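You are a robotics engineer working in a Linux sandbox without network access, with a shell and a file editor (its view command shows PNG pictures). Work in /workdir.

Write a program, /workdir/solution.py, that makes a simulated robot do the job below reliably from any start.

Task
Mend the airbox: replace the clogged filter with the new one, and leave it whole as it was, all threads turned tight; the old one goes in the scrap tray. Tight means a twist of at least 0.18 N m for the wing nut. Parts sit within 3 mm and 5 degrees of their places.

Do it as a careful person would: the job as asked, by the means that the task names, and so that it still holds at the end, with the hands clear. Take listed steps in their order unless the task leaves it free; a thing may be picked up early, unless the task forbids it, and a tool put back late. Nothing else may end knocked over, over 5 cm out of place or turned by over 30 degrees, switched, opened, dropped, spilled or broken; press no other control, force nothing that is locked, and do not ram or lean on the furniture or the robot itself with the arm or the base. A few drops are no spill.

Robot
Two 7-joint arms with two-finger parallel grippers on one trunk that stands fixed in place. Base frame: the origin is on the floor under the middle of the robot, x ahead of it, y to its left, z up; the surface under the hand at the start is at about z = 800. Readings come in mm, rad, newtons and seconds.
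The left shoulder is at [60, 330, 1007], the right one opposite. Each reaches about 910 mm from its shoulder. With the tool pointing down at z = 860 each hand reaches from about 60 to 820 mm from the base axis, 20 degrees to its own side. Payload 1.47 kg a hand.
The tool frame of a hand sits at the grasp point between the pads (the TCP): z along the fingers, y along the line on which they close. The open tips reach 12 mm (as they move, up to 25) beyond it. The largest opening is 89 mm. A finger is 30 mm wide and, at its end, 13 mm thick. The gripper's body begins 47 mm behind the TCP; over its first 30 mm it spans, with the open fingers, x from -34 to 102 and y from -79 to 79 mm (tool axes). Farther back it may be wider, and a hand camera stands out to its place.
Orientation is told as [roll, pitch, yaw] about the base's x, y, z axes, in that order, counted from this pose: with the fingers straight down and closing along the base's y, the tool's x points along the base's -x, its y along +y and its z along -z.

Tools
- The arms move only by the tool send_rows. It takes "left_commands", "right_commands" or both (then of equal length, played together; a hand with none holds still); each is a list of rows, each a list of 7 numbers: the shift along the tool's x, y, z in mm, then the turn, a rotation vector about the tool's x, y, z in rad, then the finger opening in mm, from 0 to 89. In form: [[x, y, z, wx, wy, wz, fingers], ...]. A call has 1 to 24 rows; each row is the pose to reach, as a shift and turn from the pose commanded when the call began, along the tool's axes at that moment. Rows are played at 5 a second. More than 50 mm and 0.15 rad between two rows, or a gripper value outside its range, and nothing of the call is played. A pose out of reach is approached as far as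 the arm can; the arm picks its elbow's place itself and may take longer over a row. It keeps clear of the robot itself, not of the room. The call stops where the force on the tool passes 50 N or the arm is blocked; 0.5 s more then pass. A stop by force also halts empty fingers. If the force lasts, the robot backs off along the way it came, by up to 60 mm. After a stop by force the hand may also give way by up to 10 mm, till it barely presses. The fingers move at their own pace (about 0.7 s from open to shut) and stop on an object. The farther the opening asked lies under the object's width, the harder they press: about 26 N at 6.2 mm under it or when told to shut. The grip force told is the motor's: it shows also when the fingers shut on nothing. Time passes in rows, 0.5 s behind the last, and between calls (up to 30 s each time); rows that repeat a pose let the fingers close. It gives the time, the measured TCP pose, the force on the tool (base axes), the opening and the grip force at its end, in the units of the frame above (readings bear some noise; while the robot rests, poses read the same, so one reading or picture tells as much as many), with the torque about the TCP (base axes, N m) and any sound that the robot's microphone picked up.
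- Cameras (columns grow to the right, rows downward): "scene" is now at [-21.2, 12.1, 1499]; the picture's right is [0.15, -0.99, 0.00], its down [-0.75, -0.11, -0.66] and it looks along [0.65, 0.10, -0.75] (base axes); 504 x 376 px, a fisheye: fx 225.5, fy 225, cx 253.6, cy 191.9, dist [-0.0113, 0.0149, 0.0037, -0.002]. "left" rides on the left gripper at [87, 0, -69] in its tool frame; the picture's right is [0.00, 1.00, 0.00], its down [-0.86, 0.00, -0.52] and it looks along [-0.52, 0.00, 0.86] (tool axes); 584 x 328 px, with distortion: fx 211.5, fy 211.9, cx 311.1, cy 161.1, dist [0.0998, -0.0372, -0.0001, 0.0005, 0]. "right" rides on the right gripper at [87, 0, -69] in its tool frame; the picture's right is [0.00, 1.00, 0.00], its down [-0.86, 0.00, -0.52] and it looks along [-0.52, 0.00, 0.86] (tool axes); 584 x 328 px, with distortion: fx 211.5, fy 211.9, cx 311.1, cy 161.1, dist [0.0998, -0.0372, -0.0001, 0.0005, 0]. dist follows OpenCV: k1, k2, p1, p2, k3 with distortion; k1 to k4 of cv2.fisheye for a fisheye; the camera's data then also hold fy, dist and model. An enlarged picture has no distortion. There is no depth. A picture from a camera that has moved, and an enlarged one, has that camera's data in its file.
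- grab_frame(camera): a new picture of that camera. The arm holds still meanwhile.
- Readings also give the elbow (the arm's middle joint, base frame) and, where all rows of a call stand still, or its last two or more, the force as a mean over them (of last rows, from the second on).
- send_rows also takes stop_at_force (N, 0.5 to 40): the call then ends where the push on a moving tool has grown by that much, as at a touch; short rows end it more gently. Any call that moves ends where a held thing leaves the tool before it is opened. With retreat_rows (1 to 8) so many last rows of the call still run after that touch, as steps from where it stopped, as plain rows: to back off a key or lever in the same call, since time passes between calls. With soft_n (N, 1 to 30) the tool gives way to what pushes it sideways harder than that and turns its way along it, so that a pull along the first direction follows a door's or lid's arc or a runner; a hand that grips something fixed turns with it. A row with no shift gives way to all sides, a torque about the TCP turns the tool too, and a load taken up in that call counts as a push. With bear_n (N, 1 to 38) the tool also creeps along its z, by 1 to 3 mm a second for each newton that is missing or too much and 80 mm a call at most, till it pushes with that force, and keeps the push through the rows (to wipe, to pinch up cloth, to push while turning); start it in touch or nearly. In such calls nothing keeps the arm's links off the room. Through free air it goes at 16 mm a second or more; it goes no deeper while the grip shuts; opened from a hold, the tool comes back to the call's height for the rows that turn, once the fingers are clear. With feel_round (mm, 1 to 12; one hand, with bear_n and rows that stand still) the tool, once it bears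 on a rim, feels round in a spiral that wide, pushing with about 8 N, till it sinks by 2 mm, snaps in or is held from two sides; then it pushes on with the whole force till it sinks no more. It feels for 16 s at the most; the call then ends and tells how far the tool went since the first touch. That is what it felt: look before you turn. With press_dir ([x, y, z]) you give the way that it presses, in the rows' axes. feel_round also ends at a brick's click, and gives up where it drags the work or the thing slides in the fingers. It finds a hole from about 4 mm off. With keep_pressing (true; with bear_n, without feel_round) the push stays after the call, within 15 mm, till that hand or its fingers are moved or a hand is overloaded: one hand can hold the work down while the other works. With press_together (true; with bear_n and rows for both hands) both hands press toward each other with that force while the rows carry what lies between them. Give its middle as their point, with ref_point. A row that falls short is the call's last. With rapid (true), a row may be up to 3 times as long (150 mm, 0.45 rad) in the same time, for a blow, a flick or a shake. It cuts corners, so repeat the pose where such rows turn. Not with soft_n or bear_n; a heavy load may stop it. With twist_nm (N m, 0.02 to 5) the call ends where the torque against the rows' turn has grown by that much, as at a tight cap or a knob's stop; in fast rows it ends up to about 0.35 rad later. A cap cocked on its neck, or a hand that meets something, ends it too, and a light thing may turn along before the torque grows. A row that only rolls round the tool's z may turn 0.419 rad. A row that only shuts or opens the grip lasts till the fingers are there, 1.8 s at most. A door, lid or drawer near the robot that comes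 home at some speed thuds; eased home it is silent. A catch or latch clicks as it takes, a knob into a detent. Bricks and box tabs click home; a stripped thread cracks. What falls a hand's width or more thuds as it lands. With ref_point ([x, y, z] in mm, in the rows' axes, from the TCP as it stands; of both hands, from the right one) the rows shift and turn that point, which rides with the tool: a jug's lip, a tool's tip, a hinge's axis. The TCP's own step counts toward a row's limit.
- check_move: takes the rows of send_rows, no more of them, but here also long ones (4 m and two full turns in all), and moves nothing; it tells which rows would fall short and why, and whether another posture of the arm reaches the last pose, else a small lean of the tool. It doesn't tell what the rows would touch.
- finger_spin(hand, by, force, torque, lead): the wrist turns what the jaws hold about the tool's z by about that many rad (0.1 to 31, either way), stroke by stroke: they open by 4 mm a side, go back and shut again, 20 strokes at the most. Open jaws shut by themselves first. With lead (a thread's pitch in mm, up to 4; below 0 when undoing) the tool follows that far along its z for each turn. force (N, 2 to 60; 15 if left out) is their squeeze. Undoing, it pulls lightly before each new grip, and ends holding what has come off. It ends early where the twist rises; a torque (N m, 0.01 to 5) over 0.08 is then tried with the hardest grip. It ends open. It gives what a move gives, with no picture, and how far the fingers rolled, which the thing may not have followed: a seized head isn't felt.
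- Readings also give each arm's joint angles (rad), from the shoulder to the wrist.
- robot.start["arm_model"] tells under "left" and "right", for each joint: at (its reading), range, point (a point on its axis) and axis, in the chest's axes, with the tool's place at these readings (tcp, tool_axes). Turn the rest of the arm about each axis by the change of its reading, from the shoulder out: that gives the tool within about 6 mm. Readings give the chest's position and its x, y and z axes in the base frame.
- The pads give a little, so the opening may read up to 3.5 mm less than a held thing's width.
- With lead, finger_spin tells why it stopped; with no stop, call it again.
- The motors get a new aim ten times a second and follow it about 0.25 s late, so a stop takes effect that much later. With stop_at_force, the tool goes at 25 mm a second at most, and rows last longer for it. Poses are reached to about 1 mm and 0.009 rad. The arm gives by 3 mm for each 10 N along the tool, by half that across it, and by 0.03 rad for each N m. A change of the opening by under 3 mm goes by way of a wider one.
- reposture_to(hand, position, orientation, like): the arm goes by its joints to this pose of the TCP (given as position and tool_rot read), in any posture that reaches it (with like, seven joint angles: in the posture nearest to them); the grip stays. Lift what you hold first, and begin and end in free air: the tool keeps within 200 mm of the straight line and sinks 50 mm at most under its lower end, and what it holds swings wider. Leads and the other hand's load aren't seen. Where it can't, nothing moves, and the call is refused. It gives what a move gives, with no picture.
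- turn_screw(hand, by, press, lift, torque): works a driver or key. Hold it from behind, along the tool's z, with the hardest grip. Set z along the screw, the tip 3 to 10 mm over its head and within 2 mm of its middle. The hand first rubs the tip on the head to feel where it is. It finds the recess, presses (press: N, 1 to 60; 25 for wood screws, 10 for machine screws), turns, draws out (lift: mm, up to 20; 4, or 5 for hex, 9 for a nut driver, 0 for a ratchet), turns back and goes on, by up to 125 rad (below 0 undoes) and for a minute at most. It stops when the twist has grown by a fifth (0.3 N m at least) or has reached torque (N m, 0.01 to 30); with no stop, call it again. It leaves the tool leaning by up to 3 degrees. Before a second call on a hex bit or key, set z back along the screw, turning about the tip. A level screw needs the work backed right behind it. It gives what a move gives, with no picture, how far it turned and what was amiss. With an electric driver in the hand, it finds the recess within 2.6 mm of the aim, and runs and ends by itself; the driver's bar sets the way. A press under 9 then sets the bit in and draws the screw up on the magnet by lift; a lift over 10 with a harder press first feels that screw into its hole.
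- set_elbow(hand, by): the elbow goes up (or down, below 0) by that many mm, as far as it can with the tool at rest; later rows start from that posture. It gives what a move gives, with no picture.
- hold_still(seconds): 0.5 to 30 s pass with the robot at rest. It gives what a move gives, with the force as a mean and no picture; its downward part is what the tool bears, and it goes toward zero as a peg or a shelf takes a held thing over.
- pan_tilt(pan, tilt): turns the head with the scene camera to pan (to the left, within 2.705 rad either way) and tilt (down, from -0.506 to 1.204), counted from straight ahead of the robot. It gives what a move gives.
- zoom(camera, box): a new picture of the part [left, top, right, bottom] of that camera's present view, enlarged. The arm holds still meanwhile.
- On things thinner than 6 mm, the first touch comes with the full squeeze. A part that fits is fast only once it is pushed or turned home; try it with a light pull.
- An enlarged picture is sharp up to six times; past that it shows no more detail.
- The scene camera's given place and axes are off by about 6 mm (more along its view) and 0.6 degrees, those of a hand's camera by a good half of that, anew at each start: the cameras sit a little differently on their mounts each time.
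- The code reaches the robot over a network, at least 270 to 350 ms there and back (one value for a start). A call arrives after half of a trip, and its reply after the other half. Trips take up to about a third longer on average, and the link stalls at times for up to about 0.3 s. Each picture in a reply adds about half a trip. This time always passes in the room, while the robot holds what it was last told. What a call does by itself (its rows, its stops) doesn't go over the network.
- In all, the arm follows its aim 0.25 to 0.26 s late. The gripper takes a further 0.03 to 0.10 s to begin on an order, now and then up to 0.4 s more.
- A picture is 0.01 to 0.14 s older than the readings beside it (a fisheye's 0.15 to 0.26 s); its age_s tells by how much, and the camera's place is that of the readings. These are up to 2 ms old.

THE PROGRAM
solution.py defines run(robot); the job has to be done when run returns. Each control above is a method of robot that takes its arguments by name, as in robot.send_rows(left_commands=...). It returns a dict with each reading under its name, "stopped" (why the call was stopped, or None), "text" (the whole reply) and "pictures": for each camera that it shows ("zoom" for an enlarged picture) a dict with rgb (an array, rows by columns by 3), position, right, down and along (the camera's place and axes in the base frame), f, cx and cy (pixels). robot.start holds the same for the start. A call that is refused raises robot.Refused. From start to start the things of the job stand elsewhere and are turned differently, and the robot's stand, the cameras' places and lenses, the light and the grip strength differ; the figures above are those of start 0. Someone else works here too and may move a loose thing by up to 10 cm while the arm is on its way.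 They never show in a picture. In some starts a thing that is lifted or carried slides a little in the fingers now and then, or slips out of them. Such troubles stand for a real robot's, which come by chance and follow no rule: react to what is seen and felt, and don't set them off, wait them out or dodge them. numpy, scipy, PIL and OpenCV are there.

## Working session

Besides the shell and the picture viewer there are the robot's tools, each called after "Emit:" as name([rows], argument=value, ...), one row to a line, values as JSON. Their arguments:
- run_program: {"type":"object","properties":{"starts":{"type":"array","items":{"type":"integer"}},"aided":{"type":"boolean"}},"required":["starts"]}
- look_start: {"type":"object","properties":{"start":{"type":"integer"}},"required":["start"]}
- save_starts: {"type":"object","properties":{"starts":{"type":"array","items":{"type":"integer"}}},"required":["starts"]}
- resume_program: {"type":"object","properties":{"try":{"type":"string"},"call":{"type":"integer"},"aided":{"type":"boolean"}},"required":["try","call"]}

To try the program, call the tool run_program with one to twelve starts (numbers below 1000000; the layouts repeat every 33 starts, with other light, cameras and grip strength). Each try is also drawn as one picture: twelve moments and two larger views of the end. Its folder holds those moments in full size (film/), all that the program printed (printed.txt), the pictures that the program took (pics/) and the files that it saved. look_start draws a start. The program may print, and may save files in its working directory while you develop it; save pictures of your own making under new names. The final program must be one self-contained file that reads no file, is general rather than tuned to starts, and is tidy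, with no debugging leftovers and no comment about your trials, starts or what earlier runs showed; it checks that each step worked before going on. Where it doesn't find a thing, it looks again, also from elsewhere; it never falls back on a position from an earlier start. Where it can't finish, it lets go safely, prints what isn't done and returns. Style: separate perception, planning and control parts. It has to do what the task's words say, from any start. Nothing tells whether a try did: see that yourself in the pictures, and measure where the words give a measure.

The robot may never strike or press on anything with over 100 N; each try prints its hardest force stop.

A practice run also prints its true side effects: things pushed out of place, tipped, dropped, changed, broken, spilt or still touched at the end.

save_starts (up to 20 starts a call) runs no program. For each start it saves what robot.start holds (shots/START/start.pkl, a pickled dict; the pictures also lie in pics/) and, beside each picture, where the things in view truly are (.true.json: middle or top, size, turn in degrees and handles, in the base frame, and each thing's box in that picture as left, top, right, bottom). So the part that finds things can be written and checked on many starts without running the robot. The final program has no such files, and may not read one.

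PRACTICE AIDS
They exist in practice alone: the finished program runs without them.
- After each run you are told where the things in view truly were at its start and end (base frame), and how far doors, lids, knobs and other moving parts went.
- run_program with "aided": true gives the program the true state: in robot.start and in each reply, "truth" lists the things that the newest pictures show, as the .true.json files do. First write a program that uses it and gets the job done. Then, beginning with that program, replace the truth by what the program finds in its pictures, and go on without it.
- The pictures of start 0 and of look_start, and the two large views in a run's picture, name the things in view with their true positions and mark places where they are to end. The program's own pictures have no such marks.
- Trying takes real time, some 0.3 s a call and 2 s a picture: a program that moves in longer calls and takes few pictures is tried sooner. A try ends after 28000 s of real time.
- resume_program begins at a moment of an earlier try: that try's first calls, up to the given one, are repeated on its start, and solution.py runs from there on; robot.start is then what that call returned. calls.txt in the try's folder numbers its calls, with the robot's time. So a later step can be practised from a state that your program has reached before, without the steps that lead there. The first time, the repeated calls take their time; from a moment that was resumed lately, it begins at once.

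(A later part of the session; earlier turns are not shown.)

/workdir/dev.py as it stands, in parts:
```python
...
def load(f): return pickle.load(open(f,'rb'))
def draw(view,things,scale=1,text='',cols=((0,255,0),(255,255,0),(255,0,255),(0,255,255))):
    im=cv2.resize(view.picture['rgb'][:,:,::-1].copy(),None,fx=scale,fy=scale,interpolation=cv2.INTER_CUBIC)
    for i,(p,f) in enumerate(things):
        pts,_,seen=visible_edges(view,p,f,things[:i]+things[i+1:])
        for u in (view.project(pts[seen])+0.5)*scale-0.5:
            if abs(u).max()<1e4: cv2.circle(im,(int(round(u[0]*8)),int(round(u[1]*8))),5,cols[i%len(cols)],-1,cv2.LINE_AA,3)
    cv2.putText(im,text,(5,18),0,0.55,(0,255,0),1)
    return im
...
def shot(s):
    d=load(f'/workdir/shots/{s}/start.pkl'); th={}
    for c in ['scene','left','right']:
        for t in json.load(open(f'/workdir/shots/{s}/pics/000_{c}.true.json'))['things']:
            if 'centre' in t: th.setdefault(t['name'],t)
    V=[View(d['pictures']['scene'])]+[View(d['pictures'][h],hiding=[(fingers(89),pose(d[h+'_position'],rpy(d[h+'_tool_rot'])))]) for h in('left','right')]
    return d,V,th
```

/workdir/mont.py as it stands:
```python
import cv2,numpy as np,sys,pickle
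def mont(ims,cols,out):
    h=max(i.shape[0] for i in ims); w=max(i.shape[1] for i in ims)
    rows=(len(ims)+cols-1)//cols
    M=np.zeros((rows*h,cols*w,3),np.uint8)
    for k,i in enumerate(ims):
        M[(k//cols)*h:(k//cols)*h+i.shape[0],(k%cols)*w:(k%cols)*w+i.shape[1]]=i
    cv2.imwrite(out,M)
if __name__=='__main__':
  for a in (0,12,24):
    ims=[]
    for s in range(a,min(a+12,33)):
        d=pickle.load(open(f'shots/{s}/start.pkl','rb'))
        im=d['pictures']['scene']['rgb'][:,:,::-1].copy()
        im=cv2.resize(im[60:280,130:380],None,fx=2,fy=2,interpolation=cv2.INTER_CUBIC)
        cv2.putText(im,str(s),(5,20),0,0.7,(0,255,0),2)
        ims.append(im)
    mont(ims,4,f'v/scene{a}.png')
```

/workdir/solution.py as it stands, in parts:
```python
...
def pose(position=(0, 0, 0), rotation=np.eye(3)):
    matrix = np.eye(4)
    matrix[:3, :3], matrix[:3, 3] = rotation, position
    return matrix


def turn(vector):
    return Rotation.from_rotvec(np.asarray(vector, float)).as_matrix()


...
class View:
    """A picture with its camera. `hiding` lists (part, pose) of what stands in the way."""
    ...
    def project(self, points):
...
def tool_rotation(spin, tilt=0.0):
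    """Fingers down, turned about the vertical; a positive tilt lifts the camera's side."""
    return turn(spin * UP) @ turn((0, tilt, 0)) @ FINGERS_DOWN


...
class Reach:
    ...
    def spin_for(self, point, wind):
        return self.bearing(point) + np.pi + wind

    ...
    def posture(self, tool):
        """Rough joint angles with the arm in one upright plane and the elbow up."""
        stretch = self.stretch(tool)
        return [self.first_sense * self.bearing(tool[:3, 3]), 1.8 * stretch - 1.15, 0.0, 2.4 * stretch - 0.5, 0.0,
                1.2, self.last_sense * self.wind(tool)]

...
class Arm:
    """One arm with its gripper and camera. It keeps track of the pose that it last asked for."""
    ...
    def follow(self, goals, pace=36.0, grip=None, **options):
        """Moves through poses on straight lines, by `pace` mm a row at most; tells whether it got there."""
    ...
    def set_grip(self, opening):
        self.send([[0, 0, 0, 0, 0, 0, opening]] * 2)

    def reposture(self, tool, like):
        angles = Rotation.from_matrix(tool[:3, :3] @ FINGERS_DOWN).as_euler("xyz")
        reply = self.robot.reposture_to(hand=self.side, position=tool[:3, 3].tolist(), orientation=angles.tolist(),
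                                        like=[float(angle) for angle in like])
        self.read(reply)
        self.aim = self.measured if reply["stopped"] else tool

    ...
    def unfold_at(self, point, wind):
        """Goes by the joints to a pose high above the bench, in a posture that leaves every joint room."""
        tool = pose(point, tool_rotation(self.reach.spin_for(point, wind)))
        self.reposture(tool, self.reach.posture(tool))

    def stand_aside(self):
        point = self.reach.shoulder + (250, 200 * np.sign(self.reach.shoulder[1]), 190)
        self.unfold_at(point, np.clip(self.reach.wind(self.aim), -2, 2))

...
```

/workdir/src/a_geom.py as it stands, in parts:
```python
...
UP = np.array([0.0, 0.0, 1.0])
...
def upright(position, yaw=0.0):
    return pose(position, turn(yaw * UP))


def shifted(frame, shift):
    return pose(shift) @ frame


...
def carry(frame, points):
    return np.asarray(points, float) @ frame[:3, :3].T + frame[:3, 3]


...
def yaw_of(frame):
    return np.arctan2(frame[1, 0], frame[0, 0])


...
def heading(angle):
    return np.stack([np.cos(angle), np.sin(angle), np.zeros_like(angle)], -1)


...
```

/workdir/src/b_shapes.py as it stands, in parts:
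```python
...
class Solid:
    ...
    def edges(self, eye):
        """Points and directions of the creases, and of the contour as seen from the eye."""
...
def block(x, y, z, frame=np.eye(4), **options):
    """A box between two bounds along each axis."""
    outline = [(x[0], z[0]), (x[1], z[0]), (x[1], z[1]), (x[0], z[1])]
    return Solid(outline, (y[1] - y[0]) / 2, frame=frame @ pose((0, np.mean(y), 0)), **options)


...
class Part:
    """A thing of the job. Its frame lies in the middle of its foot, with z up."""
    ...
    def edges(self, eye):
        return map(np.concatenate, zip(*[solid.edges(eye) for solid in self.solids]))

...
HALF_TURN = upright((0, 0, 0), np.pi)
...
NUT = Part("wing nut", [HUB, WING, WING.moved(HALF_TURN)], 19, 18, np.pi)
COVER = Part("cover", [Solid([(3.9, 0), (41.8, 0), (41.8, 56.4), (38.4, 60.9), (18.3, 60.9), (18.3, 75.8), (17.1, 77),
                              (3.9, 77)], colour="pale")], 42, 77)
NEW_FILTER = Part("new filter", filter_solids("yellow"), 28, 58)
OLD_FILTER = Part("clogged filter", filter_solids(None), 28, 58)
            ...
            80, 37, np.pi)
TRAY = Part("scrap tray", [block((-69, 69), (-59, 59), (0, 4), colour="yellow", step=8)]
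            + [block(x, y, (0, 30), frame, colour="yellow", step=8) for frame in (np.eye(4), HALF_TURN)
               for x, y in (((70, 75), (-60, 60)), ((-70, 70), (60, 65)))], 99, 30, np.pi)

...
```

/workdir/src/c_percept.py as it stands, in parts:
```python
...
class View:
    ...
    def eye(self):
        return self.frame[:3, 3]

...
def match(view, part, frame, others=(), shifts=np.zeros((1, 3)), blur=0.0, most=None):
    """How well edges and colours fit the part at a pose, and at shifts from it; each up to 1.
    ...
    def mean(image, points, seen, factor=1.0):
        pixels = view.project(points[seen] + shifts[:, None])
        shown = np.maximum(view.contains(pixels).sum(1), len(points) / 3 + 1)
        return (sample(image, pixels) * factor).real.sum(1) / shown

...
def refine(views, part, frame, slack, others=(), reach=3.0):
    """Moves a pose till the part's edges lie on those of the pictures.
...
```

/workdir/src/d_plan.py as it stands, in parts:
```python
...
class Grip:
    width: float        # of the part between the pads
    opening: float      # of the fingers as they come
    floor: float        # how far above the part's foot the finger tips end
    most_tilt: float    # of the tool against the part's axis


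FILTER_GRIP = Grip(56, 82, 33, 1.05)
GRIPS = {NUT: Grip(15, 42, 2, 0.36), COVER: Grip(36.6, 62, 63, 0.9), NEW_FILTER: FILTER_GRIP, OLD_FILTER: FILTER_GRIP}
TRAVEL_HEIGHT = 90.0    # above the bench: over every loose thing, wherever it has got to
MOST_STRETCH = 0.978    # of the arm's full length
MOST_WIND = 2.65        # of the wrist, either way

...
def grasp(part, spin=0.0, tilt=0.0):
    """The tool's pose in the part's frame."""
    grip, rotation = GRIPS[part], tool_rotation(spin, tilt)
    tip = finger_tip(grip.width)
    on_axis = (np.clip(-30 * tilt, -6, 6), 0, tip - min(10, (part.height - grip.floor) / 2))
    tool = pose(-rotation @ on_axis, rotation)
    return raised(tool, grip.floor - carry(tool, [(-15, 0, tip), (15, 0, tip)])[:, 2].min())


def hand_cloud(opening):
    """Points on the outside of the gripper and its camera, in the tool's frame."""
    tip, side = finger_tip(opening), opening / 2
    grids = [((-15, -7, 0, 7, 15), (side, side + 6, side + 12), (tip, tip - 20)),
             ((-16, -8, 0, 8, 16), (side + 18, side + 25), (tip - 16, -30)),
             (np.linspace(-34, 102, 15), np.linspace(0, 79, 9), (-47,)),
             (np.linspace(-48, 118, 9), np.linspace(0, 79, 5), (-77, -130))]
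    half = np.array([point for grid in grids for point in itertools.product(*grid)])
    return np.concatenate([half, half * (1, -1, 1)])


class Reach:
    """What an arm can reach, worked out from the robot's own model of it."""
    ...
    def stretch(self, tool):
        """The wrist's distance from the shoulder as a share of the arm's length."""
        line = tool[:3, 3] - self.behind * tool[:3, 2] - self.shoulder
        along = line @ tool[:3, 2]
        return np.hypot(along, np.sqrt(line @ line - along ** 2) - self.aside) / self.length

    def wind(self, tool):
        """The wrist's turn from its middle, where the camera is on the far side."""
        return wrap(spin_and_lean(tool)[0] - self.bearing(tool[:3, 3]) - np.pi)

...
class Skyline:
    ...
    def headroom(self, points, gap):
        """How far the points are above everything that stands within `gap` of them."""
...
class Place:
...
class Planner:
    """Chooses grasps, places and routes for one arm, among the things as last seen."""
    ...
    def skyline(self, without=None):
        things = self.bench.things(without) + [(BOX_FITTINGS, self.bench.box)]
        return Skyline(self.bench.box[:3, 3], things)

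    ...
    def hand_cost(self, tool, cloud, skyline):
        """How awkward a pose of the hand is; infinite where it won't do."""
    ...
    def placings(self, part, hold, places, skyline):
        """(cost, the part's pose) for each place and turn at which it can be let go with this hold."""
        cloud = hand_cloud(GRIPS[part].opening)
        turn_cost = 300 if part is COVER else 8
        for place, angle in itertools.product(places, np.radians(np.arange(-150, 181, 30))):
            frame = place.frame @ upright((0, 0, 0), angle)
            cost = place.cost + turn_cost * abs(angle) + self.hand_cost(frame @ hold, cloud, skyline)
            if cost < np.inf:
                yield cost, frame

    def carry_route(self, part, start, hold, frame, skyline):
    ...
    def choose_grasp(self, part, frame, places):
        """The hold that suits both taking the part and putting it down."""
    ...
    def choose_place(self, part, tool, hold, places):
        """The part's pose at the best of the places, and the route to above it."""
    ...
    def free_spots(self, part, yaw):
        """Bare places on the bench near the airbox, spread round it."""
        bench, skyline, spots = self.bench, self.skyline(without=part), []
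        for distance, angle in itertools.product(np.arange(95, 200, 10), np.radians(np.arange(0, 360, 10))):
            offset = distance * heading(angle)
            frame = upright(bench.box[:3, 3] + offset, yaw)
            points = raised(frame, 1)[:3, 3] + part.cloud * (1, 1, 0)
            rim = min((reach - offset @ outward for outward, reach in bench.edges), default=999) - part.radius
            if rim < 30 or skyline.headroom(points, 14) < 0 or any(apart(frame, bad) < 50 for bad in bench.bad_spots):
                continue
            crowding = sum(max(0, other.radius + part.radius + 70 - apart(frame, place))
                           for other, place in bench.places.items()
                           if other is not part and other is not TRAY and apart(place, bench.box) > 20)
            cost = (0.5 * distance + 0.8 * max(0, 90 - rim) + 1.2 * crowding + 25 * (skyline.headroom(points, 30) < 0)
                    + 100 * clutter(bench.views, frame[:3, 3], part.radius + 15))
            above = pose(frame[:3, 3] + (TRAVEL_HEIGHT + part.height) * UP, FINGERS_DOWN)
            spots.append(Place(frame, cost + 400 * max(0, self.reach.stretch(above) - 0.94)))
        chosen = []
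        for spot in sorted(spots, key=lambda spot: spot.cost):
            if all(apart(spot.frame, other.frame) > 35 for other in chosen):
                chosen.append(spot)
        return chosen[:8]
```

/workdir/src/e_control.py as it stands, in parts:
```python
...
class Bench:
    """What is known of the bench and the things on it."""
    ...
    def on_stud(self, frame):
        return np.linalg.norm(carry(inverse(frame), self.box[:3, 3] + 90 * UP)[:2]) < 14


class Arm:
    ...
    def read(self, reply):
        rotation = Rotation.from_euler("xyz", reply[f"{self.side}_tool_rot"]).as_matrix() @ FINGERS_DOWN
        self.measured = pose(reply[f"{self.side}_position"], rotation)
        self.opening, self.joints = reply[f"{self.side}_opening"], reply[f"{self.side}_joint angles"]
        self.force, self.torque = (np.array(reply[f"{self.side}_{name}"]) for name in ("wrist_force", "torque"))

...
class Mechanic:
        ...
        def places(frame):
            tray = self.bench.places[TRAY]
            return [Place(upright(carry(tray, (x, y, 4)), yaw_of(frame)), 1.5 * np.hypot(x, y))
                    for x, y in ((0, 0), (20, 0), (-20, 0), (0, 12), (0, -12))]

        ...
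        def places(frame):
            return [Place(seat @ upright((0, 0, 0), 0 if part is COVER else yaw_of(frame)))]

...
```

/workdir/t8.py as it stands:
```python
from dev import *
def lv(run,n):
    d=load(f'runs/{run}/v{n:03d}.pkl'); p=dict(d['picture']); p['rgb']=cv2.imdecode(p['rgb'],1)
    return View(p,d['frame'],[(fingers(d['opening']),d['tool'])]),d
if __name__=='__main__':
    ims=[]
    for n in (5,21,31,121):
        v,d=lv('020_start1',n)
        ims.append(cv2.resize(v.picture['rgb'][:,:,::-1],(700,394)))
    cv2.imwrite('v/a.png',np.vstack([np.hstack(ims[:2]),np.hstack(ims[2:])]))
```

```bash
cd /workdir && grep -h -o "pics \[.*\]" runs/00[4-9]*/printed.txt runs/01*/printed.txt | sort | uniq -c; for s in 1 2 3 4 5 6 14 20; do grep -E "measure scrap" runs/021_start$s/printed.txt | cut -c1-150; done; cat > t10.py <<'E'
from t9 import *
ims=[]
for run,n in [('021_start1',52),('021_start3',51),('021_start4',53),('021_start2',53),('021_start6',144),('021_start1',146)]:
    v,d=lv(run,n); t=d['truth']['scrap tray']
    f=upright((*t['centre'][:2],800),np.radians(t['yaw']))
    ims.append(draw(v,[(TRAY,f)],1.35,str(match(v,TRAY,f))))
mont(ims,2,'v/a.png')
E
python3 t10.py
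```

```text
    269 pics []
 45  91.7   measure scrap tray None 0.18 guess [437.9 -191.9 799.1 y58 t0.0] TRUE[407 -161 800 y-170 t0]@45
 49 100.2   measure scrap tray [406.2 -163.4 803.6 y10 t1.1] 0.69 guess [406.7 -163.2 800.9 y9 t0.0] TRUE[407 -161 800 y-170 t0]@49
 52 107.6   measure scrap tray [407.2 -163.0 805.0 y10 t1.2] 0.58 guess [406.2 -163.4 803.6 y10 t1.1] TRUE[407 -161 800 y-170 t0]@52
146 302.0   measure scrap tray [407.5 -159.7 805.0 y9 t0.0] 0.39 guess [407.2 -163.0 805.0 y10 t0.0] TRUE[407 -161 800 y-170 t0]@146
 45  87.6   measure scrap tray None 0.16 guess [358.8 -81.7 800.1 y126 t0.0] TRUE[406 -138 800 y-166 t0]@45
 46  87.6   measure scrap tray None 0.13 guess [324.8 -120.7 800.2 y37 t0.0] TRUE[406 -138 800 y-166 t0]@46
 50  96.0   measure scrap tray [406.0 -137.7 800.9 y14 t0.9] 0.73 guess [406.7 -138.5 800.6 y14 t0.0] TRUE[406 -138 800 y-166 t0]@50
 53 102.0   measure scrap tray [407.8 -137.3 802.6 y14 t1.0] 0.65 guess [406.0 -137.7 800.9 y14 t0.9] TRUE[406 -138 800 y-166 t0]@53
146 285.7   measure scrap tray [407.7 -134.7 801.0 y13 t0.0] 0.42 guess [407.8 -137.3 800.0 y14 t0.0] TRUE[406 -138 800 y-166 t0]@146
 48  96.3   measure scrap tray [520.5 -103.0 801.9 y24 t0.6] 0.72 guess [520.2 -103.7 800.7 y24 t0.0] TRUE[517 -102 800 y-156 t0]@48
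 51 102.4   measure scrap tray [521.4 -103.2 804.0 y25 t0.4] 0.60 guess [520.5 -103.0 801.9 y24 t0.6] TRUE[517 -102 800 y-156 t0]@51
150 303.0   measure scrap tray [514.3 -101.1 800.1 y22 t0.0] 0.42 guess [521.4 -103.2 800.0 y25 t0.0] TRUE[517 -102 800 y-156 t0]@150
 46  91.9   measure scrap tray None 0.22 guess [653.0 151.0 799.9 y67 t0.0] TRUE[614 165 800 y-111 t0]@46
 50 100.3   measure scrap tray [613.1 162.6 803.0 y68 t1.1] 0.72 guess [613.8 163.4 800.8 y68 t0.0] TRUE[614 165 800 y-111 t0]@50
 53 106.6   measure scrap tray [613.1 162.1 803.5 y68 t1.5] 0.71 guess [613.1 162.6 803.0 y68 t1.1] TRUE[614 165 800 y-111 t0]@53
 49  98.1   measure scrap tray [434.5 197.8 804.2 y105 t0.1] 0.69 guess [434.4 197.5 800.9 y105 t0.0] TRUE[431 198 800 y-75 t0]@49
 52 104.0   measure scrap tray [431.6 199.2 803.5 y105 t1.2] 0.68 guess [434.5 197.8 804.2 y105 t0.1] TRUE[431 198 800 y-75 t0]@52
 48  96.2   measure scrap tray [494.3 -29.1 802.0 y58 t0.8] 0.72 guess [493.9 -28.9 800.7 y59 t0.0] TRUE[496 -27 800 y-121 t0]@48
 51 103.2   measure scrap tray [497.3 -26.4 803.2 y59 t1.7] 0.71 guess [494.3 -29.1 802.0 y58 t0.8] TRUE[496 -27 800 y-121 t0]@51
144 289.1   measure scrap tray [497.8 -24.3 800.6 y59 t0.0] 0.41 guess [497.3 -26.4 799.9 y59 t0.0] TRUE[496 -27 800 y-121 t0]@144
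 48  95.4   measure scrap tray [457.5 -117.7 802.9 y33 t0.4] 0.69 guess [457.3 -117.3 801.1 y33 t0.0] TRUE[456 -119 800 y-147 t0]@48
 51 101.4   measure scrap tray [457.0 -118.0 803.0 y33 t0.9] 0.71 guess [457.5 -117.7 802.9 y33 t0.4] TRUE[456 -119 800 y-147 t0]@51
146 291.9   measure scrap tray [457.7 -117.2 801.4 y32 t0.0] 0.55 guess [457.0 -118.0 800.0 y33 t0.0] TRUE[456 -119 800 y-147 t0]@146
 49  97.2   measure scrap tray [470.0 -261.5 800.9 y39 t1.1] 0.67 guess [469.8 -261.7 800.5 y39 t0.0] TRUE[468 -263 800 y-141 t0]@49
 52 103.3   measure scrap tray [469.3 -262.0 802.2 y39 t1.3] 0.61 guess [470.0 -261.5 800.9 y39 t1.1] TRUE[468 -263 800 y-141 t0]@52
146 290.3   measure scrap tray [463.6 -262.3 800.5 y36 t0.0] 0.34 guess [469.3 -262.0 800.0 y39 t0.0] TRUE[468 -263 800 y-141 t0]@146
```

View /workdir/v/a.png

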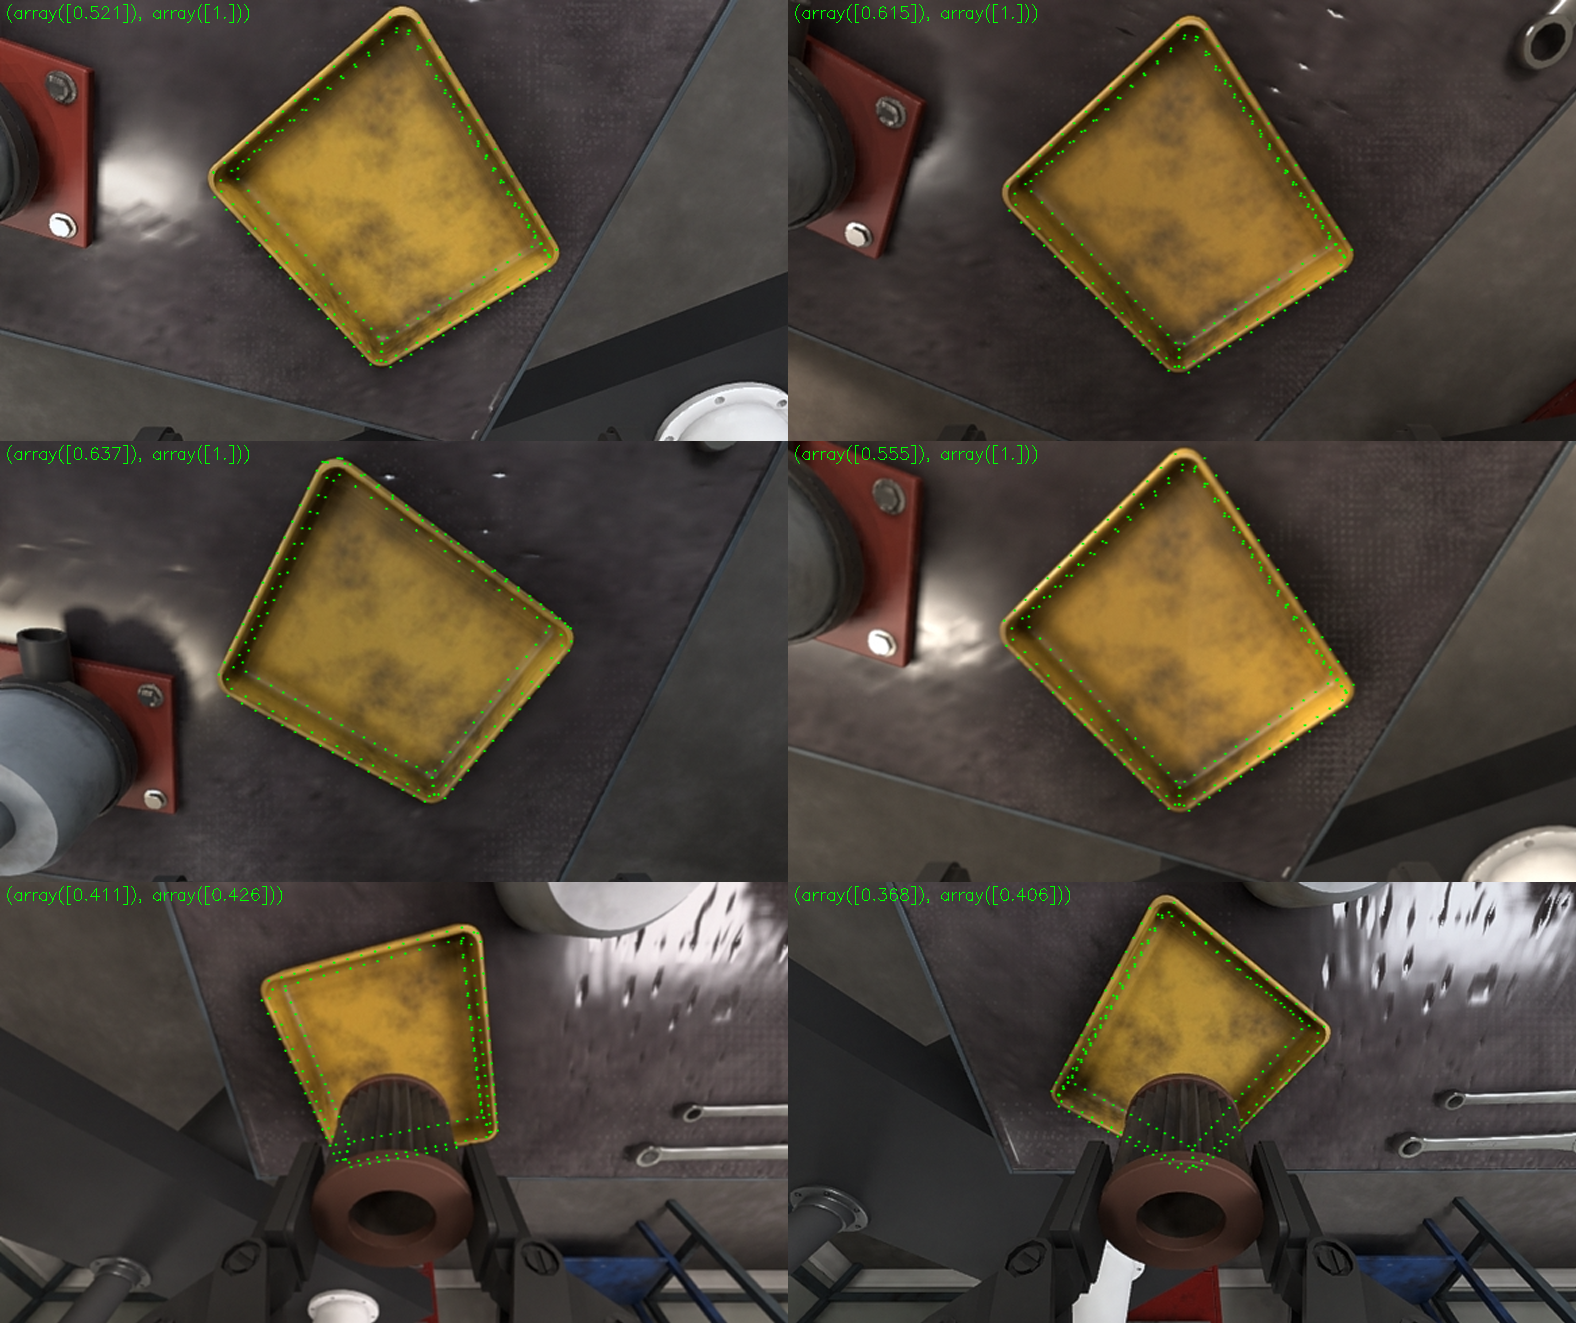

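```bash
cd /workdir && export OMP_NUM_THREADS=1 OPENBLAS_NUM_THREADS=1; cat t7.py; python3 - <<'E'
import json
for t in json.load(open('shots/4/pics/000_scene.true.json'))['things']: print({k:v for k,v in t.items() if k not in('box',)})
E
cat > t10.py <<'E'
from t9 import *
D=[]
for run,ns in [('021_start1',(49,52)),('021_start3',(48,51)),('021_start4',(50,53)),('021_start2',(50,53)),('021_start5',(49,52)),('021_start14',(48,51)),('021_start20',(49,52))]:
  for n in ns:
    v,d=lv(run,n); t=d['truth']['scrap tray']
    D.append((v,upright((*t['centre'][:2],800),np.radians(t['yaw']))))
def mk(X,Y,w,H,fz,c):
    return Part("scrap tray", [block((-X+w+.3, X-w-.3), (-Y+w+.3, Y-w-.3), (0, fz), colour="yellow", step=8)]
            + [block(x, y, (0, H), frame, colour="yellow", step=8) for frame in (np.eye(4), HALF_TURN)
               for x, y in (((X-w, X), (-Y+c, Y-c)), ((-X+c, X-c), (Y-w, Y)))], 99, 30, np.pi)
def sc(p):
    P=mk(*p); return np.mean([match(v,P,refine([v],P,f,(1.5,1.5,.5,.001,.001,.01),reach=1))[0][0] for v,f in D[::2]])
p=[75,65,5,30,4,5]; b=sc(p); print(b)
for it in range(2):
  for i in (3,2,0,1,4):
    for dlt in (1,-1):
        while True:
            q=list(p); q[i]+=dlt; s=sc(q)
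            if s>b+.002: p,b=q,s
            else: break
  print(p,b,flush=True)
E
timeout 500 python3 t10.py
```

```text
from dev import *
AM=load('arm_model.pkl')
from multiprocessing import Pool
def f(s):
    d,V,th=shot(s); b=Bench(); c=th['grey airbox cover']; t0=time.time()
    b.box=upright((*c['centre'][:2],800),np.radians(c['yaw']))
    tr=th.get('scrap tray') or {4:dict(centre=[610,160],yaw=-70),22:dict(centre=[541,-280],yaw=-100),28:dict(centre=[522,-300],yaw=-100),30:dict(centre=[574,-160],yaw=-120)}[s]
    b.places={NEW_FILTER:upright((*th['new filter']['centre'][:2],800)),TRAY:upright((*tr['centre'][:2],800),np.radians(tr['yaw'])),COVER:b.seat(31),OLD_FILTER:b.seat(30),NUT:b.seat(114,1.0)}
    b.edges=[(heading(np.radians(c['yaw']-90)),136.)]; b.views=V[1:]
    R={h:Reach(AM[h],np.array([0,0,1007.])) for h in('left','right')}
    h=min(R,key=lambda h:max(np.array([np.linalg.norm((x[:3,3]-R[h].shoulder)[:2]) for x in(b.box,b.places[NEW_FILTER],b.places[TRAY])])/(660,830,790)))
    P=Planner(R[h],b); o=f'{s:2d} {h[0]} '
    park=lambda p:(lambda fr:P.free_spots(p,yaw_of(fr)))
    seat=lambda p,z:(lambda fr:[Place(b.seat(z,0 if p is COVER else yaw_of(fr)))])
    for p,pl in((NUT,park(NUT)),(COVER,park(COVER)),(OLD_FILTER,lambda fr:[Place(upright(carry(b.places[TRAY],(0,0,4)),yaw_of(fr)))]),(NEW_FILTER,seat(NEW_FILTER,30)),(COVER,seat(COVER,31)),(NUT,seat(NUT,114))):
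        fr=b.places[p]; hold=P.choose_grasp(p,fr,pl(fr))
        if hold is None: o+='| NO '+p.name; break
        goal,route=P.choose_place(p,fr@hold,hold,pl(fr)); b.places[p]=goal
        uv=carry(inverse(b.box),goal[:3,3])
        o+='| t%2.0f w%4.1f>%4.1f '%(180-np.degrees(tilt_of(hold)),R[h].wind(fr@hold),R[h].wind(goal@hold))+('(%d,%d) '%(uv[1],-uv[0]) if p in(NUT,COVER) and abs(uv[:2]).max()>5 else '')
    return o+'%.0fs'%(time.time()-t0)
if __name__=='__main__':
    R=Reach(AM['left'],np.array([0,0,1007.])); print(vars(R)); print(vars(Reach(AM['right'],np.array([0,0,1007.]))))
    T=pose((649.4,128,934),tool_rotation(2.661)); print(R.stretch(T),np.round(R.posture(T),2),'real 0.304 0.559 0.038 1.372 -0.023 1.215 -0.138')
    for o in Pool(2).imap(f,range(33)): print(o,flush=True)
{'name': 'new filter', 'centre': [622.0, 446.0, 829.0], 'size': [56.0, 56.0, 58.0], 'yaw': -112.0, 'tilt': 0, 'foot_top_z': [800.0, 858.0]}
{'name': 'grey airbox cover', 'centre': [520.0, 350.0, 870.0], 'size': [84.0, 84.0, 77.0], 'yaw': -90.0, 'tilt': 0, 'foot_top_z': [831.0, 908.0]}
{'name': 'wing nut', 'centre': [520.0, 350.0, 917.0], 'size': [37.0, 15.0, 18.0], 'yaw': -90.0, 'tilt': 0, 'foot_top_z': [908.0, 926.0]}
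{'name': 'scrap tray', 'top': [614.0, 165.0, 804.0], 'size': [138.0, 118.0], 'yaw': -111.0}
0.6414736485537532
[75, 66, 6, 29, 4, 5] 0.6711230485630816
[75, 66, 6, 29, 4, 5] 0.6711230485630816
```

```bash
cd /workdir && export OMP_NUM_THREADS=1 OPENBLAS_NUM_THREADS=1; cat > t12.py <<'E'
from dev import *
AM=load('arm_model.pkl')
from multiprocessing import Pool
def setup(s):
    d,V,th=shot(s); b=Bench(); c=th['grey airbox cover']
    b.box=upright((*c['centre'][:2],800),np.radians(c['yaw']))
    tr=th.get('scrap tray') or {4:dict(centre=[614,165],yaw=-111),22:dict(centre=[541,-280],yaw=-100),28:dict(centre=[522,-300],yaw=-100),30:dict(centre=[574,-160],yaw=-120)}[s]
    b.places={NEW_FILTER:upright((*th['new filter']['centre'][:2],800)),TRAY:upright((*tr['centre'][:2],800),np.radians(tr['yaw'])),COVER:b.seat(31),OLD_FILTER:b.seat(30),NUT:b.seat(114,1.0)}
    b.edges=[(heading(np.radians(c['yaw']-90)),136.)]; b.views=V[1:]
    return b
R={h:Reach(AM[h],np.array([0,0,1007.])) for h in('left','right')}
def f(s):
    rng=np.random.default_rng(s); b=setup(s); base=dict(b.places)
    h=min(R,key=lambda h:max(np.array([np.linalg.norm((x[:3,3]-R[h].shoulder)[:2]) for x in(b.box,b.places[NEW_FILTER],b.places[TRAY])])/(660,830,790)))
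    P=Planner(R[h],b); P2=Planner(R['left' if h=='right' else 'right'],b)
    o=f'{s:2d} {h[0]} d %d %d '%tuple(np.linalg.norm((b.box[:3,3]-p.reach.shoulder)[:2]) for p in(P,P2))
    park=lambda p:(lambda fr:P.free_spots(p,yaw_of(fr)))
    seat=lambda p,z:(lambda fr:[Place(b.seat(z,0 if p is COVER else yaw_of(fr)))])
    tray=lambda fr:[Place(upright(carry(b.places[TRAY],(x,y,4)),yaw_of(fr))) for x,y in((0,0),(20,0),(-20,0))]
    for k,(p,pl) in enumerate(((NUT,park(NUT)),(COVER,park(COVER)),(OLD_FILTER,tray),(NEW_FILTER,seat(NEW_FILTER,30)),(COVER,seat(COVER,31)),(NUT,seat(NUT,114)))):
        if k>=2:
            m=TRAY if k==2 else p; keep=b.places[m]; sky=P.skyline(without=m); res=''
            while len(res)<6:
                fr=shifted(keep,rng.uniform(60,100)*heading(rng.uniform(0,7)))
                pts=carry(fr,m.cloud*(1,1,0))+UP
                if sky.headroom(pts,6)<0 or ((pts-b.box[:3,3])@b.edges[0][0]).max()>130: continue
                b.places[m]=fr
                res+='.' if P.choose_grasp(p,b.places[p],pl(b.places[p])) is not None else 'o' if P2.choose_grasp(p,b.places[p],pl(b.places[p])) is not None else 'X'
            b.places[m]=keep; o+=res+' '
        fr=b.places[p]; hold=P.choose_grasp(p,fr,pl(fr))
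        if hold is None: o+='| NO '+p.name; break
        goal,route=P.choose_place(p,fr@hold,hold,pl(fr)); b.places[p]=goal
    return o
if __name__=='__main__':
    print(vars(R['left']))
    for o in Pool(2).imap(f,range(33)): print(o,flush=True)
E
timeout 570 python3 t12.py
```

```text
{'shoulder': array([  60.,  330., 1007.]), 'behind': np.float64(246.81073), 'aside': np.float64(75.95232098443077), 'length': np.float64(648.8755988727917), 'first_sense': np.float64(-1.0), 'last_sense': np.float64(1.0)}
 0 l d 624 747 ...... ...... ...... X...XX 
 1 l d 574 597 ...... ...... ...... Xo...X 
 2 l d 574 597 ...... ...... ...... .X..XX 
 3 l d 603 697 ...... ...... ...... .X.X.. 
 4 l d 460 820 ...... ...... ...... ..X... 
 5 l d 310 747 ...... ...... ...... .....X 
 6 l d 624 747 ...... ..XXX. ...... X.XX.. 
 7 l d 427 881 ...... ...... ...... .....X 
 8 l d 587 648 ...... ...... ...... XXXXo. 
 9 l d 624 747 ...... ...... ...... XXXX.X 
10 l d 587 648 ...... ...... ...... ...... 
11 l d 603 697 ...... ...... ...... ooXXoo 
12 l d 310 747 ...... ...... ...... ...... 
13 l d 603 697 ...... ...... ...... X...X. 
14 r d 608 623 ...... ...... ...... ...... 
15 r d 608 623 ...... ...... ...... .X.... 
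16 r d 559 614 ...... ...... ...... ...... 
17 l d 603 697 ...... ...... ...... X..X.X 
18 l d 603 697 ...... ...... ...... X.XXX. 
19 l d 539 642 ...... ...... ...... ...... 
20 r d 559 614 ...... ...... ...... X..... 
21 l d 574 597 ...... ...... ...... XX.... 
22 r d 639 722 ...... ...... ...... .XXXX. 
23 r d 608 623 ...... ...... ...... ...... 
24 l d 603 697 ...... ...... ...... .XX..X 
25 l d 635 656 .o.o.o ...... ...... .....X 
26 l d 603 697 ...... ...... ...... ...... 
27 l d 310 747 ...... ...... ...... .XXX.X 
28 l d 665 574 o..oo. ...... ...... .oo.oo 
29 l d 623 608 ...... ...... ...... ...... 
30 l d 635 656 ..o..o ...... ...... X..... 
31 l d 635 656 ...... ...... ...... .X.X.. 
32 l d 310 747 ...... ...... ...... ...... 
```

```bash
cd /workdir && cat > ed.py <<'E'
def sub(f,a,b):
    s=open(f).read(); assert s.count(a)==1,(f,s.count(a),a); open(f,'w').write(s.replace(a,b))
def between(f,a,b,new):
    s=open(f).read(); assert s.count(a)==1,(f,s.count(a),a); i=s.index(a); j=s.index(b,i) if b else len(s); open(f,'w').write(s[:i]+new+s[j:])
G,S,P,L,C=['src/'+n for n in('a_geom.py','b_shapes.py','c_percept.py','d_plan.py','e_control.py')]
E
python3 - <<'E'
from ed import *
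sub(S,'''[block((-69, 69), (-59, 59), (0, 4), colour="yellow", step=8)]
            + [block(x, y, (0, 30), frame, colour="yellow", step=8) for frame in (np.eye(4), HALF_TURN)
               for x, y in (((70, 75), (-60, 60)), ((-70, 70), (60, 65)))], 99, 30, np.pi)''','''[block((-68.5, 68.5), (-59, 59), (0, 4), colour="yellow", step=8)]
            + [block(x, y, (0, 29.5), frame, colour="yellow", step=8) for frame in (np.eye(4), HALF_TURN)
               for x, y in (((69, 75), (-60, 60)), ((-70, 70), (59.5, 65.5)))], 99, 30, np.pi)''')
# planning
between(L,'    most_tilt: float ','TRAVEL_HEIGHT =','''    most_tilt: float    # of the tool against the part's axis
    most_offset: float  # of the part's axis from the middle of the pads, when the tool is tilted


FILTER_GRIP = Grip(56, 82, 33, 1.05, 6)
GRIPS = {NUT: Grip(15, 42, 2, 0.53, 11), COVER: Grip(36.6, 62, 63, 0.9, 9),
         NEW_FILTER: FILTER_GRIP, OLD_FILTER: FILTER_GRIP}
''')
sub(L,'''    on_axis = (np.clip(-30 * tilt, -6, 6), 0, tip - min(10, (part.height - grip.floor) / 2))''','''    offset = np.clip(-24 * tilt, -grip.most_offset, grip.most_offset)
    on_axis = (offset, 0, tip - min(10, (part.height - grip.floor) / 2))''')
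sub(L,'''             (np.linspace(-48, 118, 9), np.linspace(0, 79, 5), (-77, -130))]''','''             (np.linspace(-48, 118, 9), np.linspace(0, 79, 5), (-77, -105, -130)),
             ((-50, 50), (0, 18, 36), (-160, -190, -220, -250))]''')
sub(L,'''        turn_cost = 300 if part is COVER else 8
        for place, angle in itertools.product(places, np.radians(np.arange(-150, 181, 30))):
            frame = place.frame @ upright((0, 0, 0), angle)
            cost = place.cost + turn_cost * abs(angle) + self.hand_cost(frame @ hold, cloud, skyline)
            if cost < np.inf:''','''        turn_cost = 300 if part is COVER else 8
        for place, angle in itertools.product(places, np.radians(np.arange(-150, 181, 30))):
            frame = place.frame @ upright((0, 0, 0), angle)
            cost = place.cost + turn_cost * abs(angle) + self.hand_cost(frame @ hold, cloud, skyline)
            if part is NUT and not self.bench.on_stud(frame):
                cost += 40 * abs(self.reach.wind(frame @ hold))     # wings toward the arm, so that it can lean to them
            if cost < np.inf:''')
sub(L,'''            spots.append(Place(frame, cost + 400 * max(0, self.reach.stretch(above) - 0.94)))''','''            stretch = self.reach.stretch(above)
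            spots.append(Place(frame, cost + 400 * max(0, stretch - 0.94) + 150 * max(0, stretch - 0.8)))''')
E
export OMP_NUM_THREADS=1 OPENBLAS_NUM_THREADS=1; timeout 570 python3 t12.py | awk '{printf "%s%s", $0, (NR%2?" | ":"\n")}'; timeout 200 python3 t7.py | tail -33
```

```text
{'shoulder': array([  60.,  330., 1007.]), 'behind': np.float64(246.81073), 'aside': np.float64(75.95232098443077), 'length': np.float64(648.8755988727917), 'first_sense': np.float64(-1.0), 'last_sense': np.float64(1.0)} |  0 l d 624 747 ...... ...... ...... ....XX 
 1 l d 574 597 ...... ...... ...... XXXX.X  |  2 l d 574 597 ...... ...... ...... .X..XX 
 3 l d 603 697 ...... ...... ...... ......  |  4 l d 460 820 ...... ...... ...... X..... 
 5 l d 310 747 ...... ...... ...... .....X  |  6 l d 624 747 ...... ..X.X. ...... X...X. 
 7 l d 427 881 ...... ...... ...... ......  |  8 l d 587 648 ...... ...... ...... XX.X.. 
 9 l d 624 747 ...... ...... ...... XX..XX  | 10 l d 587 648 ...... ...... ...... .o.... 
11 l d 603 697 ...... ...... ...... ..X...  | 12 l d 310 747 ...... ...... ...... ...... 
13 l d 603 697 ...... ...... ...... .X....  | 14 r d 608 623 ...... ...... ...... .XX... 
15 r d 608 623 ...... ...... ...... .X....  | 16 r d 559 614 ...... ...... ...... ..X... 
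17 l d 603 697 ...... ...... ...... X.....  | 18 l d 603 697 ...... ...... ...... ....X. 
19 l d 539 642 ...... ...... ...... ......  | 20 r d 559 614 ...... ...... ...... ...... 
21 l d 574 597 ...... ...... ...... XX.X.X  | 22 r d 639 722 ...... ...... ...... ...o.X 
23 r d 608 623 ...... ...... ...... ......  | 24 l d 603 697 ...... ...... ...... ....X. 
25 l d 635 656 .o.o.o ...... ...... ..X...  | 26 l d 603 697 ...... ...... ...... ...... 
27 l d 310 747 ...... ...... ...... ......  | 28 l d 665 574 o..oo. ...... ...... X.XXX. 
29 l d 623 608 ...... ...... ...... ......  | 30 l d 635 656 .o..oo ...... ...... .o.... 
31 l d 635 656 ...... ...... ...... .X.X..  | 32 l d 310 747 ...... ...... ...... .X.... 
 0 l | t 0 w 1.3> 1.2 (-29,111) | t20 w 0.3> 0.5 (131,-61) | t 0 w 1.1> 1.4 | t20 w 0.0> 0.1 | t20 w 0.5> 0.3 | t 0 w 1.2> 1.3 2s
 1 l | t 0 w-1.6>-0.4 (94,-65) | t 0 w-0.2>-0.0 (-57,-122) | t 0 w 1.4> 1.7 | t 0 w-0.2> 0.0 | t 0 w-0.0>-0.2 | t 0 w-0.4>-0.5 4s
 2 l | t 0 w-1.6>-0.4 (95,-44) | t 0 w 0.0>-0.2 (-57,122) | t 0 w 1.4> 1.7 | t 0 w-2.3>-2.0 | t 0 w-0.2> 0.0 | t 0 w-0.4>-0.5 3s
 3 l | t 0 w 1.4> 0.1 (-40,-149) | t10 w-0.1> 0.0 (131,-61) | t 0 w 1.5> 1.8 | t10 w-0.9>-0.6 | t10 w 0.0>-0.1 | t 0 w 0.1>-0.2 3s
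 4 l | t 0 w 1.0>-0.0 (108,-39) | t 0 w-0.0>-0.4 (-25,142) | t 0 w 2.1> 2.4 | t 0 w-1.0>-0.8 | t 0 w-0.4>-0.0 | t 0 w-0.0>-0.1 5s
 5 l | t 0 w 0.9> 0.3 (108,39) | t 0 w 1.5> 1.7 (183,-66) | t 0 w 0.5> 0.9 | t 0 w-0.4>-0.1 | t 0 w 1.7> 1.5 | t 0 w 0.3> 0.4 5s
 6 l | t 0 w 1.3> 1.2 (-29,111) | t10 w 0.1> 0.3 (95,-95) | t 0 w 1.1> 1.5 | t60 w 0.4> 0.6 | t10 w 0.3> 0.1 | t 0 w 1.2> 1.3 3s
 7 l | t 0 w 0.7>-0.2 (99,-57) | t 0 w-0.3>-0.6 (0,145) | t 0 w 1.3> 1.8 | t 0 w 0.2> 0.2 | t 0 w-0.6>-0.3 | t 0 w-0.2>-0.3 5s
 8 l | t 0 w-1.7>-0.5 (95,-44) | t20 w-0.0>-0.1 (131,61) | t 0 w 1.5> 1.9 | t 0 w-1.0>-0.8 | t20 w-0.1>-0.0 | t 0 w-0.5>-0.6 3s
 9 l | t 0 w-1.8>-1.7 (-52,-113) | t10 w-0.2>-0.1 (113,-52) | t 0 w 1.4> 1.7 | t10 w-0.4>-0.2 | t10 w-0.1>-0.2 | t 0 w-1.7>-1.8 2s
10 l | t 0 w-1.7>-0.4 (-37,-140) | t10 w-0.0> 0.0 (134,-11) | t 0 w 1.8> 2.1 | t 0 w 0.0> 0.2 | t10 w 0.0>-0.0 | t 0 w-0.4>-0.6 3s
11 l | t 0 w-1.7>-0.6 (95,-44) | t20 w 0.1> 0.1 (126,88) | t 0 w 1.5> 1.8 | t 0 w-0.3>-0.1 | t20 w 0.1> 0.1 | t 0 w-0.6>-0.7 2s
12 l | t 0 w 0.9>-0.0 (108,-39) | t 0 w-0.1>-0.5 (0,135) | t 0 w 1.5> 2.1 | t 0 w-1.5>-1.4 | t 0 w-0.5>-0.1 | t 0 w-0.0>-0.1 5s
13 l | t 0 w-1.7>-1.0 (10,-114) | t 0 w-0.1>-0.3 (-37,140) | t 0 w 1.7> 2.1 | t30 w 0.5> 0.7 | t 0 w-0.3>-0.1 | t 0 w-1.0>-1.2 4s
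14 r | t 0 w 0.5> 0.2 (118,-83) | t10 w 0.5> 0.7 (149,40) | t 0 w-0.0> 0.0 | t30 w-0.1>-0.0 | t10 w 0.7> 0.5 | t 0 w 0.2>-0.1 3s
15 r | t 0 w 0.5> 0.2 (149,-40) | t20 w 0.2> 0.1 (-37,140) | t 0 w-0.0> 0.2 | t20 w-0.5>-0.5 | t20 w 0.1> 0.2 | t 0 w 0.2>-0.1 2s
16 r | t 0 w 0.5> 0.2 (149,-40) | t10 w 0.8> 1.0 (149,69) | t 0 w 0.3> 0.5 | t10 w-0.0>-0.0 | t10 w 1.0> 0.8 | t 0 w 0.2>-0.0 3s
17 l | t10 w 1.4>-0.1 (124,-10) | t20 w 0.7> 0.6 (88,126) | t 0 w 1.5> 1.8 | t 0 w-2.0>-1.7 | t20 w 0.6> 0.7 | t10 w-0.1>-0.2 2s
18 l | t 0 w-1.7>-0.5 (94,-65) | t20 w-0.1>-0.1 (131,61) | t 0 w 1.2> 1.6 | t10 w-0.8>-0.6 | t20 w-0.1>-0.1 | t 0 w-0.5>-0.7 3s
19 l | t 0 w 1.5> 0.7 (-10,114) | t 0 w-0.1> 0.1 (-57,-122) | t 0 w 1.5> 1.9 | t 0 w-0.1>-0.1 | t 0 w 0.1>-0.1 | t 0 w 0.7> 0.9 5s
20 r | t10 w 0.5>-0.1 (-37,-140) | t 0 w 0.3> 0.5 (149,-40) | t 0 w 0.8> 1.1 | t60 w 0.4> 0.5 | t 0 w 0.5> 0.3 | t10 w-0.1>-0.0 4s
21 l | t 0 w-1.6>-0.3 (-40,-149) | t10 w 0.0> 0.2 (113,-52) | t 0 w 1.6> 2.0 | t 0 w-0.9>-0.7 | t10 w 0.2> 0.0 | t 0 w-0.3>-0.5 4s
22 r | t20 w 0.6> 0.1 (-29,-111) | t 0 w 0.1> 0.4 (131,-61) | t 0 w 0.7> 0.9 | t30 w 0.2> 0.4 | t 0 w 0.4> 0.1 | t20 w 0.1> 0.1 3s
23 r | t 0 w 0.5> 0.2 (149,-40) | t 0 w-0.0>-0.1 (-57,-122) | t 0 w 0.5> 0.8 | t20 w-0.1>-0.3 | t 0 w-0.1>-0.0 | t 0 w 0.2>-0.1 3s
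24 l | t 0 w 1.4> 0.7 (10,114) | t 0 w-0.1> 0.1 (-57,-122) | t 0 w 1.5> 1.8 | t10 w-0.1>-0.1 | t 0 w 0.1>-0.1 | t 0 w 0.7> 0.9 3s
25 l | t 0 w 1.5> 0.2 (-12,-144) | t 0 w-0.0>-0.2 (-57,122) | t20 w 0.2> 0.5 | t10 w-0.4>-0.3 | t 0 w-0.2>-0.0 | t 0 w 0.2>-0.1 3s
26 l | t 0 w 1.4> 1.2 (-29,111) | t10 w-0.1> 0.0 (131,-61) | t 0 w 1.2> 1.5 | t30 w 0.5> 0.7 | t10 w 0.0>-0.1 | t 0 w 1.2> 1.4 3s
27 l | t 0 w 0.9>-0.1 (125,0) | t 0 w-1.1>-1.3 (141,118) | t 0 w 1.5> 2.1 | t 0 w-0.8>-0.3 | t 0 w-1.3>-1.1 | t 0 w-0.1>-0.1 5s
28 l | t 0 w-1.5>-0.2 (-12,-144) | t10 w 0.1>-0.1 (-37,140) | t30 w 0.2> 0.4 | t50 w 0.9> 1.2 | t10 w-0.1> 0.1 | t 0 w-0.2>-0.4 3s
29 l | t 0 w 1.6> 0.9 (10,114) | t 0 w-0.2>-0.0 (-57,-122) | t10 w 0.3> 0.6 | t 0 w-1.9>-1.5 | t 0 w-0.0>-0.2 | t 0 w 0.9> 1.1 3s
30 l | t 0 w-1.6>-0.4 (-40,-149) | t 0 w-0.0>-0.2 (-61,131) | t10 w 0.2> 0.5 | t20 w-0.2>-0.0 | t 0 w-0.2>-0.0 | t 0 w-0.4>-0.6 3s
31 l | t 0 w 1.5> 1.3 (-29,111) | t10 w 0.5> 0.7 (88,-126) | t 0 w 1.0> 1.4 | t30 w-0.1>-0.0 | t10 w 0.7> 0.5 | t 0 w 1.3> 1.5 3s
32 l | t 0 w 0.9> 0.3 (99,57) | t 0 w 0.2>-0.3 (-49,136) | t 0 w 1.8> 2.2 | t 0 w-2.3>-1.9 | t 0 w-0.3> 0.2 | t 0 w 0.3> 0.4 5s
```

```bash
cd /workdir && cat src/[a-z]_*.py > solution.py && cat >> solution.py <<'E'
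import pickle
def run(robot):
    L,R=Arm(robot,'left'),Arm(robot,'right')
    L.stand_aside()
    robot.pan_tilt(pan=0.0,tilt=0.6)
    out=[]
    p=np.array([470,-20,1120.])
    for name,Rm,ops in (('back',turn((0,0.55,0))@tool_rotation(np.pi),(89,42,22)),('front',turn((0,0.55,0))@tool_rotation(0.0),(42,)),('side',turn((0,0.55,0))@tool_rotation(np.pi/2),(42,)),('back2',tool_rotation(np.pi),(42,))):
        T=pose(p,Rm)
        try: R.reposture(T,R.reach.posture(T))
        except robot.Refused as e: print(e); continue
        for o in ops:
            R.set_grip(o)
            v=View(robot.grab_frame(camera='scene')['pictures']['scene']); c=v.project(carry(T,(0,0,-70)))
            z=robot.zoom(camera='scene',box=[int(c[0]-80),int(c[1]-60),int(c[0]+80),int(c[1]+60)])['pictures']['zoom']
            out.append((name,o,T,z))
    pickle.dump(out,open('hand.pkl','wb'))
E
```

```text
(no output)
```

Emit:
run_program(starts=[0], aided=true)

```text
start 0: the program ran to its end; ended at 13 s after 9 calls; force stops 0; side effects: none; picture: runs/022_start0/film.png
truly, at the start (base frame, mm): new filter middle [788.0, 101.0, 829.0], turned -101.0 degrees; grey airbox cover middle [651.0, 127.0, 870.0], turned -135.0 degrees; wing nut middle [651.0, 127.0, 917.0], turned -135.0 degrees; scrap tray top [528.0, -10.0, 804.0], turned -137.0 degrees; scrap tray middle [528.0, -10.0, 815.0], turned -137.0 degrees
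truly, at the end (base frame, mm): new filter middle [788.0, 101.0, 829.0], turned -101.0 degrees; grey airbox cover middle [651.0, 127.0, 870.0], turned -135.0 degrees; wing nut middle [651.0, 127.0, 917.0], turned -135.0 degrees; scrap tray top [528.0, -10.0, 804.0], turned -137.0 degrees; scrap tray middle [528.0, -10.0, 815.0], turned -137.0 degrees; cover bolt middle [820.0, -226.0, 938.0], turned -135.0 degrees
it found no way there; nothing moved
it found no way there; nothing moved
it found no way there; nothing moved
```

```bash
cd /workdir && cat src/[a-z]_*.py > solution.py && cat >> solution.py <<'E'
import pickle
def run(robot):
    L,R=Arm(robot,'left'),Arm(robot,'right')
    R.stand_aside()
    robot.pan_tilt(pan=0.3,tilt=0.6)
    out=[]
    p=np.array([600,230,1060.])
    L.unfold_at(np.array([500,230,1100.]),2.0)
    for name,w,ln,ops in (('w2',1.7,0.5,(42,)),('back',0.2,0.5,(89,42,22)),('side',-1.3,0.5,(42,)),('front',-2.6,0.5,(89,42))):
        T=pose(p,turn((0,-ln,0))@tool_rotation(L.reach.spin_for(p,w)))
        print(L.follow(L.reach.between(L.aim,T,12)))
        for o in ops:
            L.set_grip(o)
            v=View(robot.grab_frame(camera='scene')['pictures']['scene']); c=v.project(carry(T,(0,0,-70)))
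            z=robot.zoom(camera='scene',box=[int(c[0]-70),int(c[1]-52),int(c[0]+70),int(c[1]+52)])['pictures']['zoom']
            out.append((name,o,L.aim,z))
    T=pose((520,230,1080),turn((0,0.25,0))@tool_rotation(L.reach.spin_for(p,0.2)))
    print(L.follow(L.reach.between(L.aim,T,12)))
    for o in (89,42,22):
            L.set_grip(o)
            v=View(robot.grab_frame(camera='scene')['pictures']['scene']); c=v.project(carry(T,(0,0,-70)))
            z=robot.zoom(camera='scene',box=[int(c[0]-70),int(c[1]-52),int(c[0]+70),int(c[1]+52)])['pictures']['zoom']
            out.append((name,o,L.aim,z))
    pickle.dump(out,open('hand.pkl','wb'))
E
```

```text
(no output)
```

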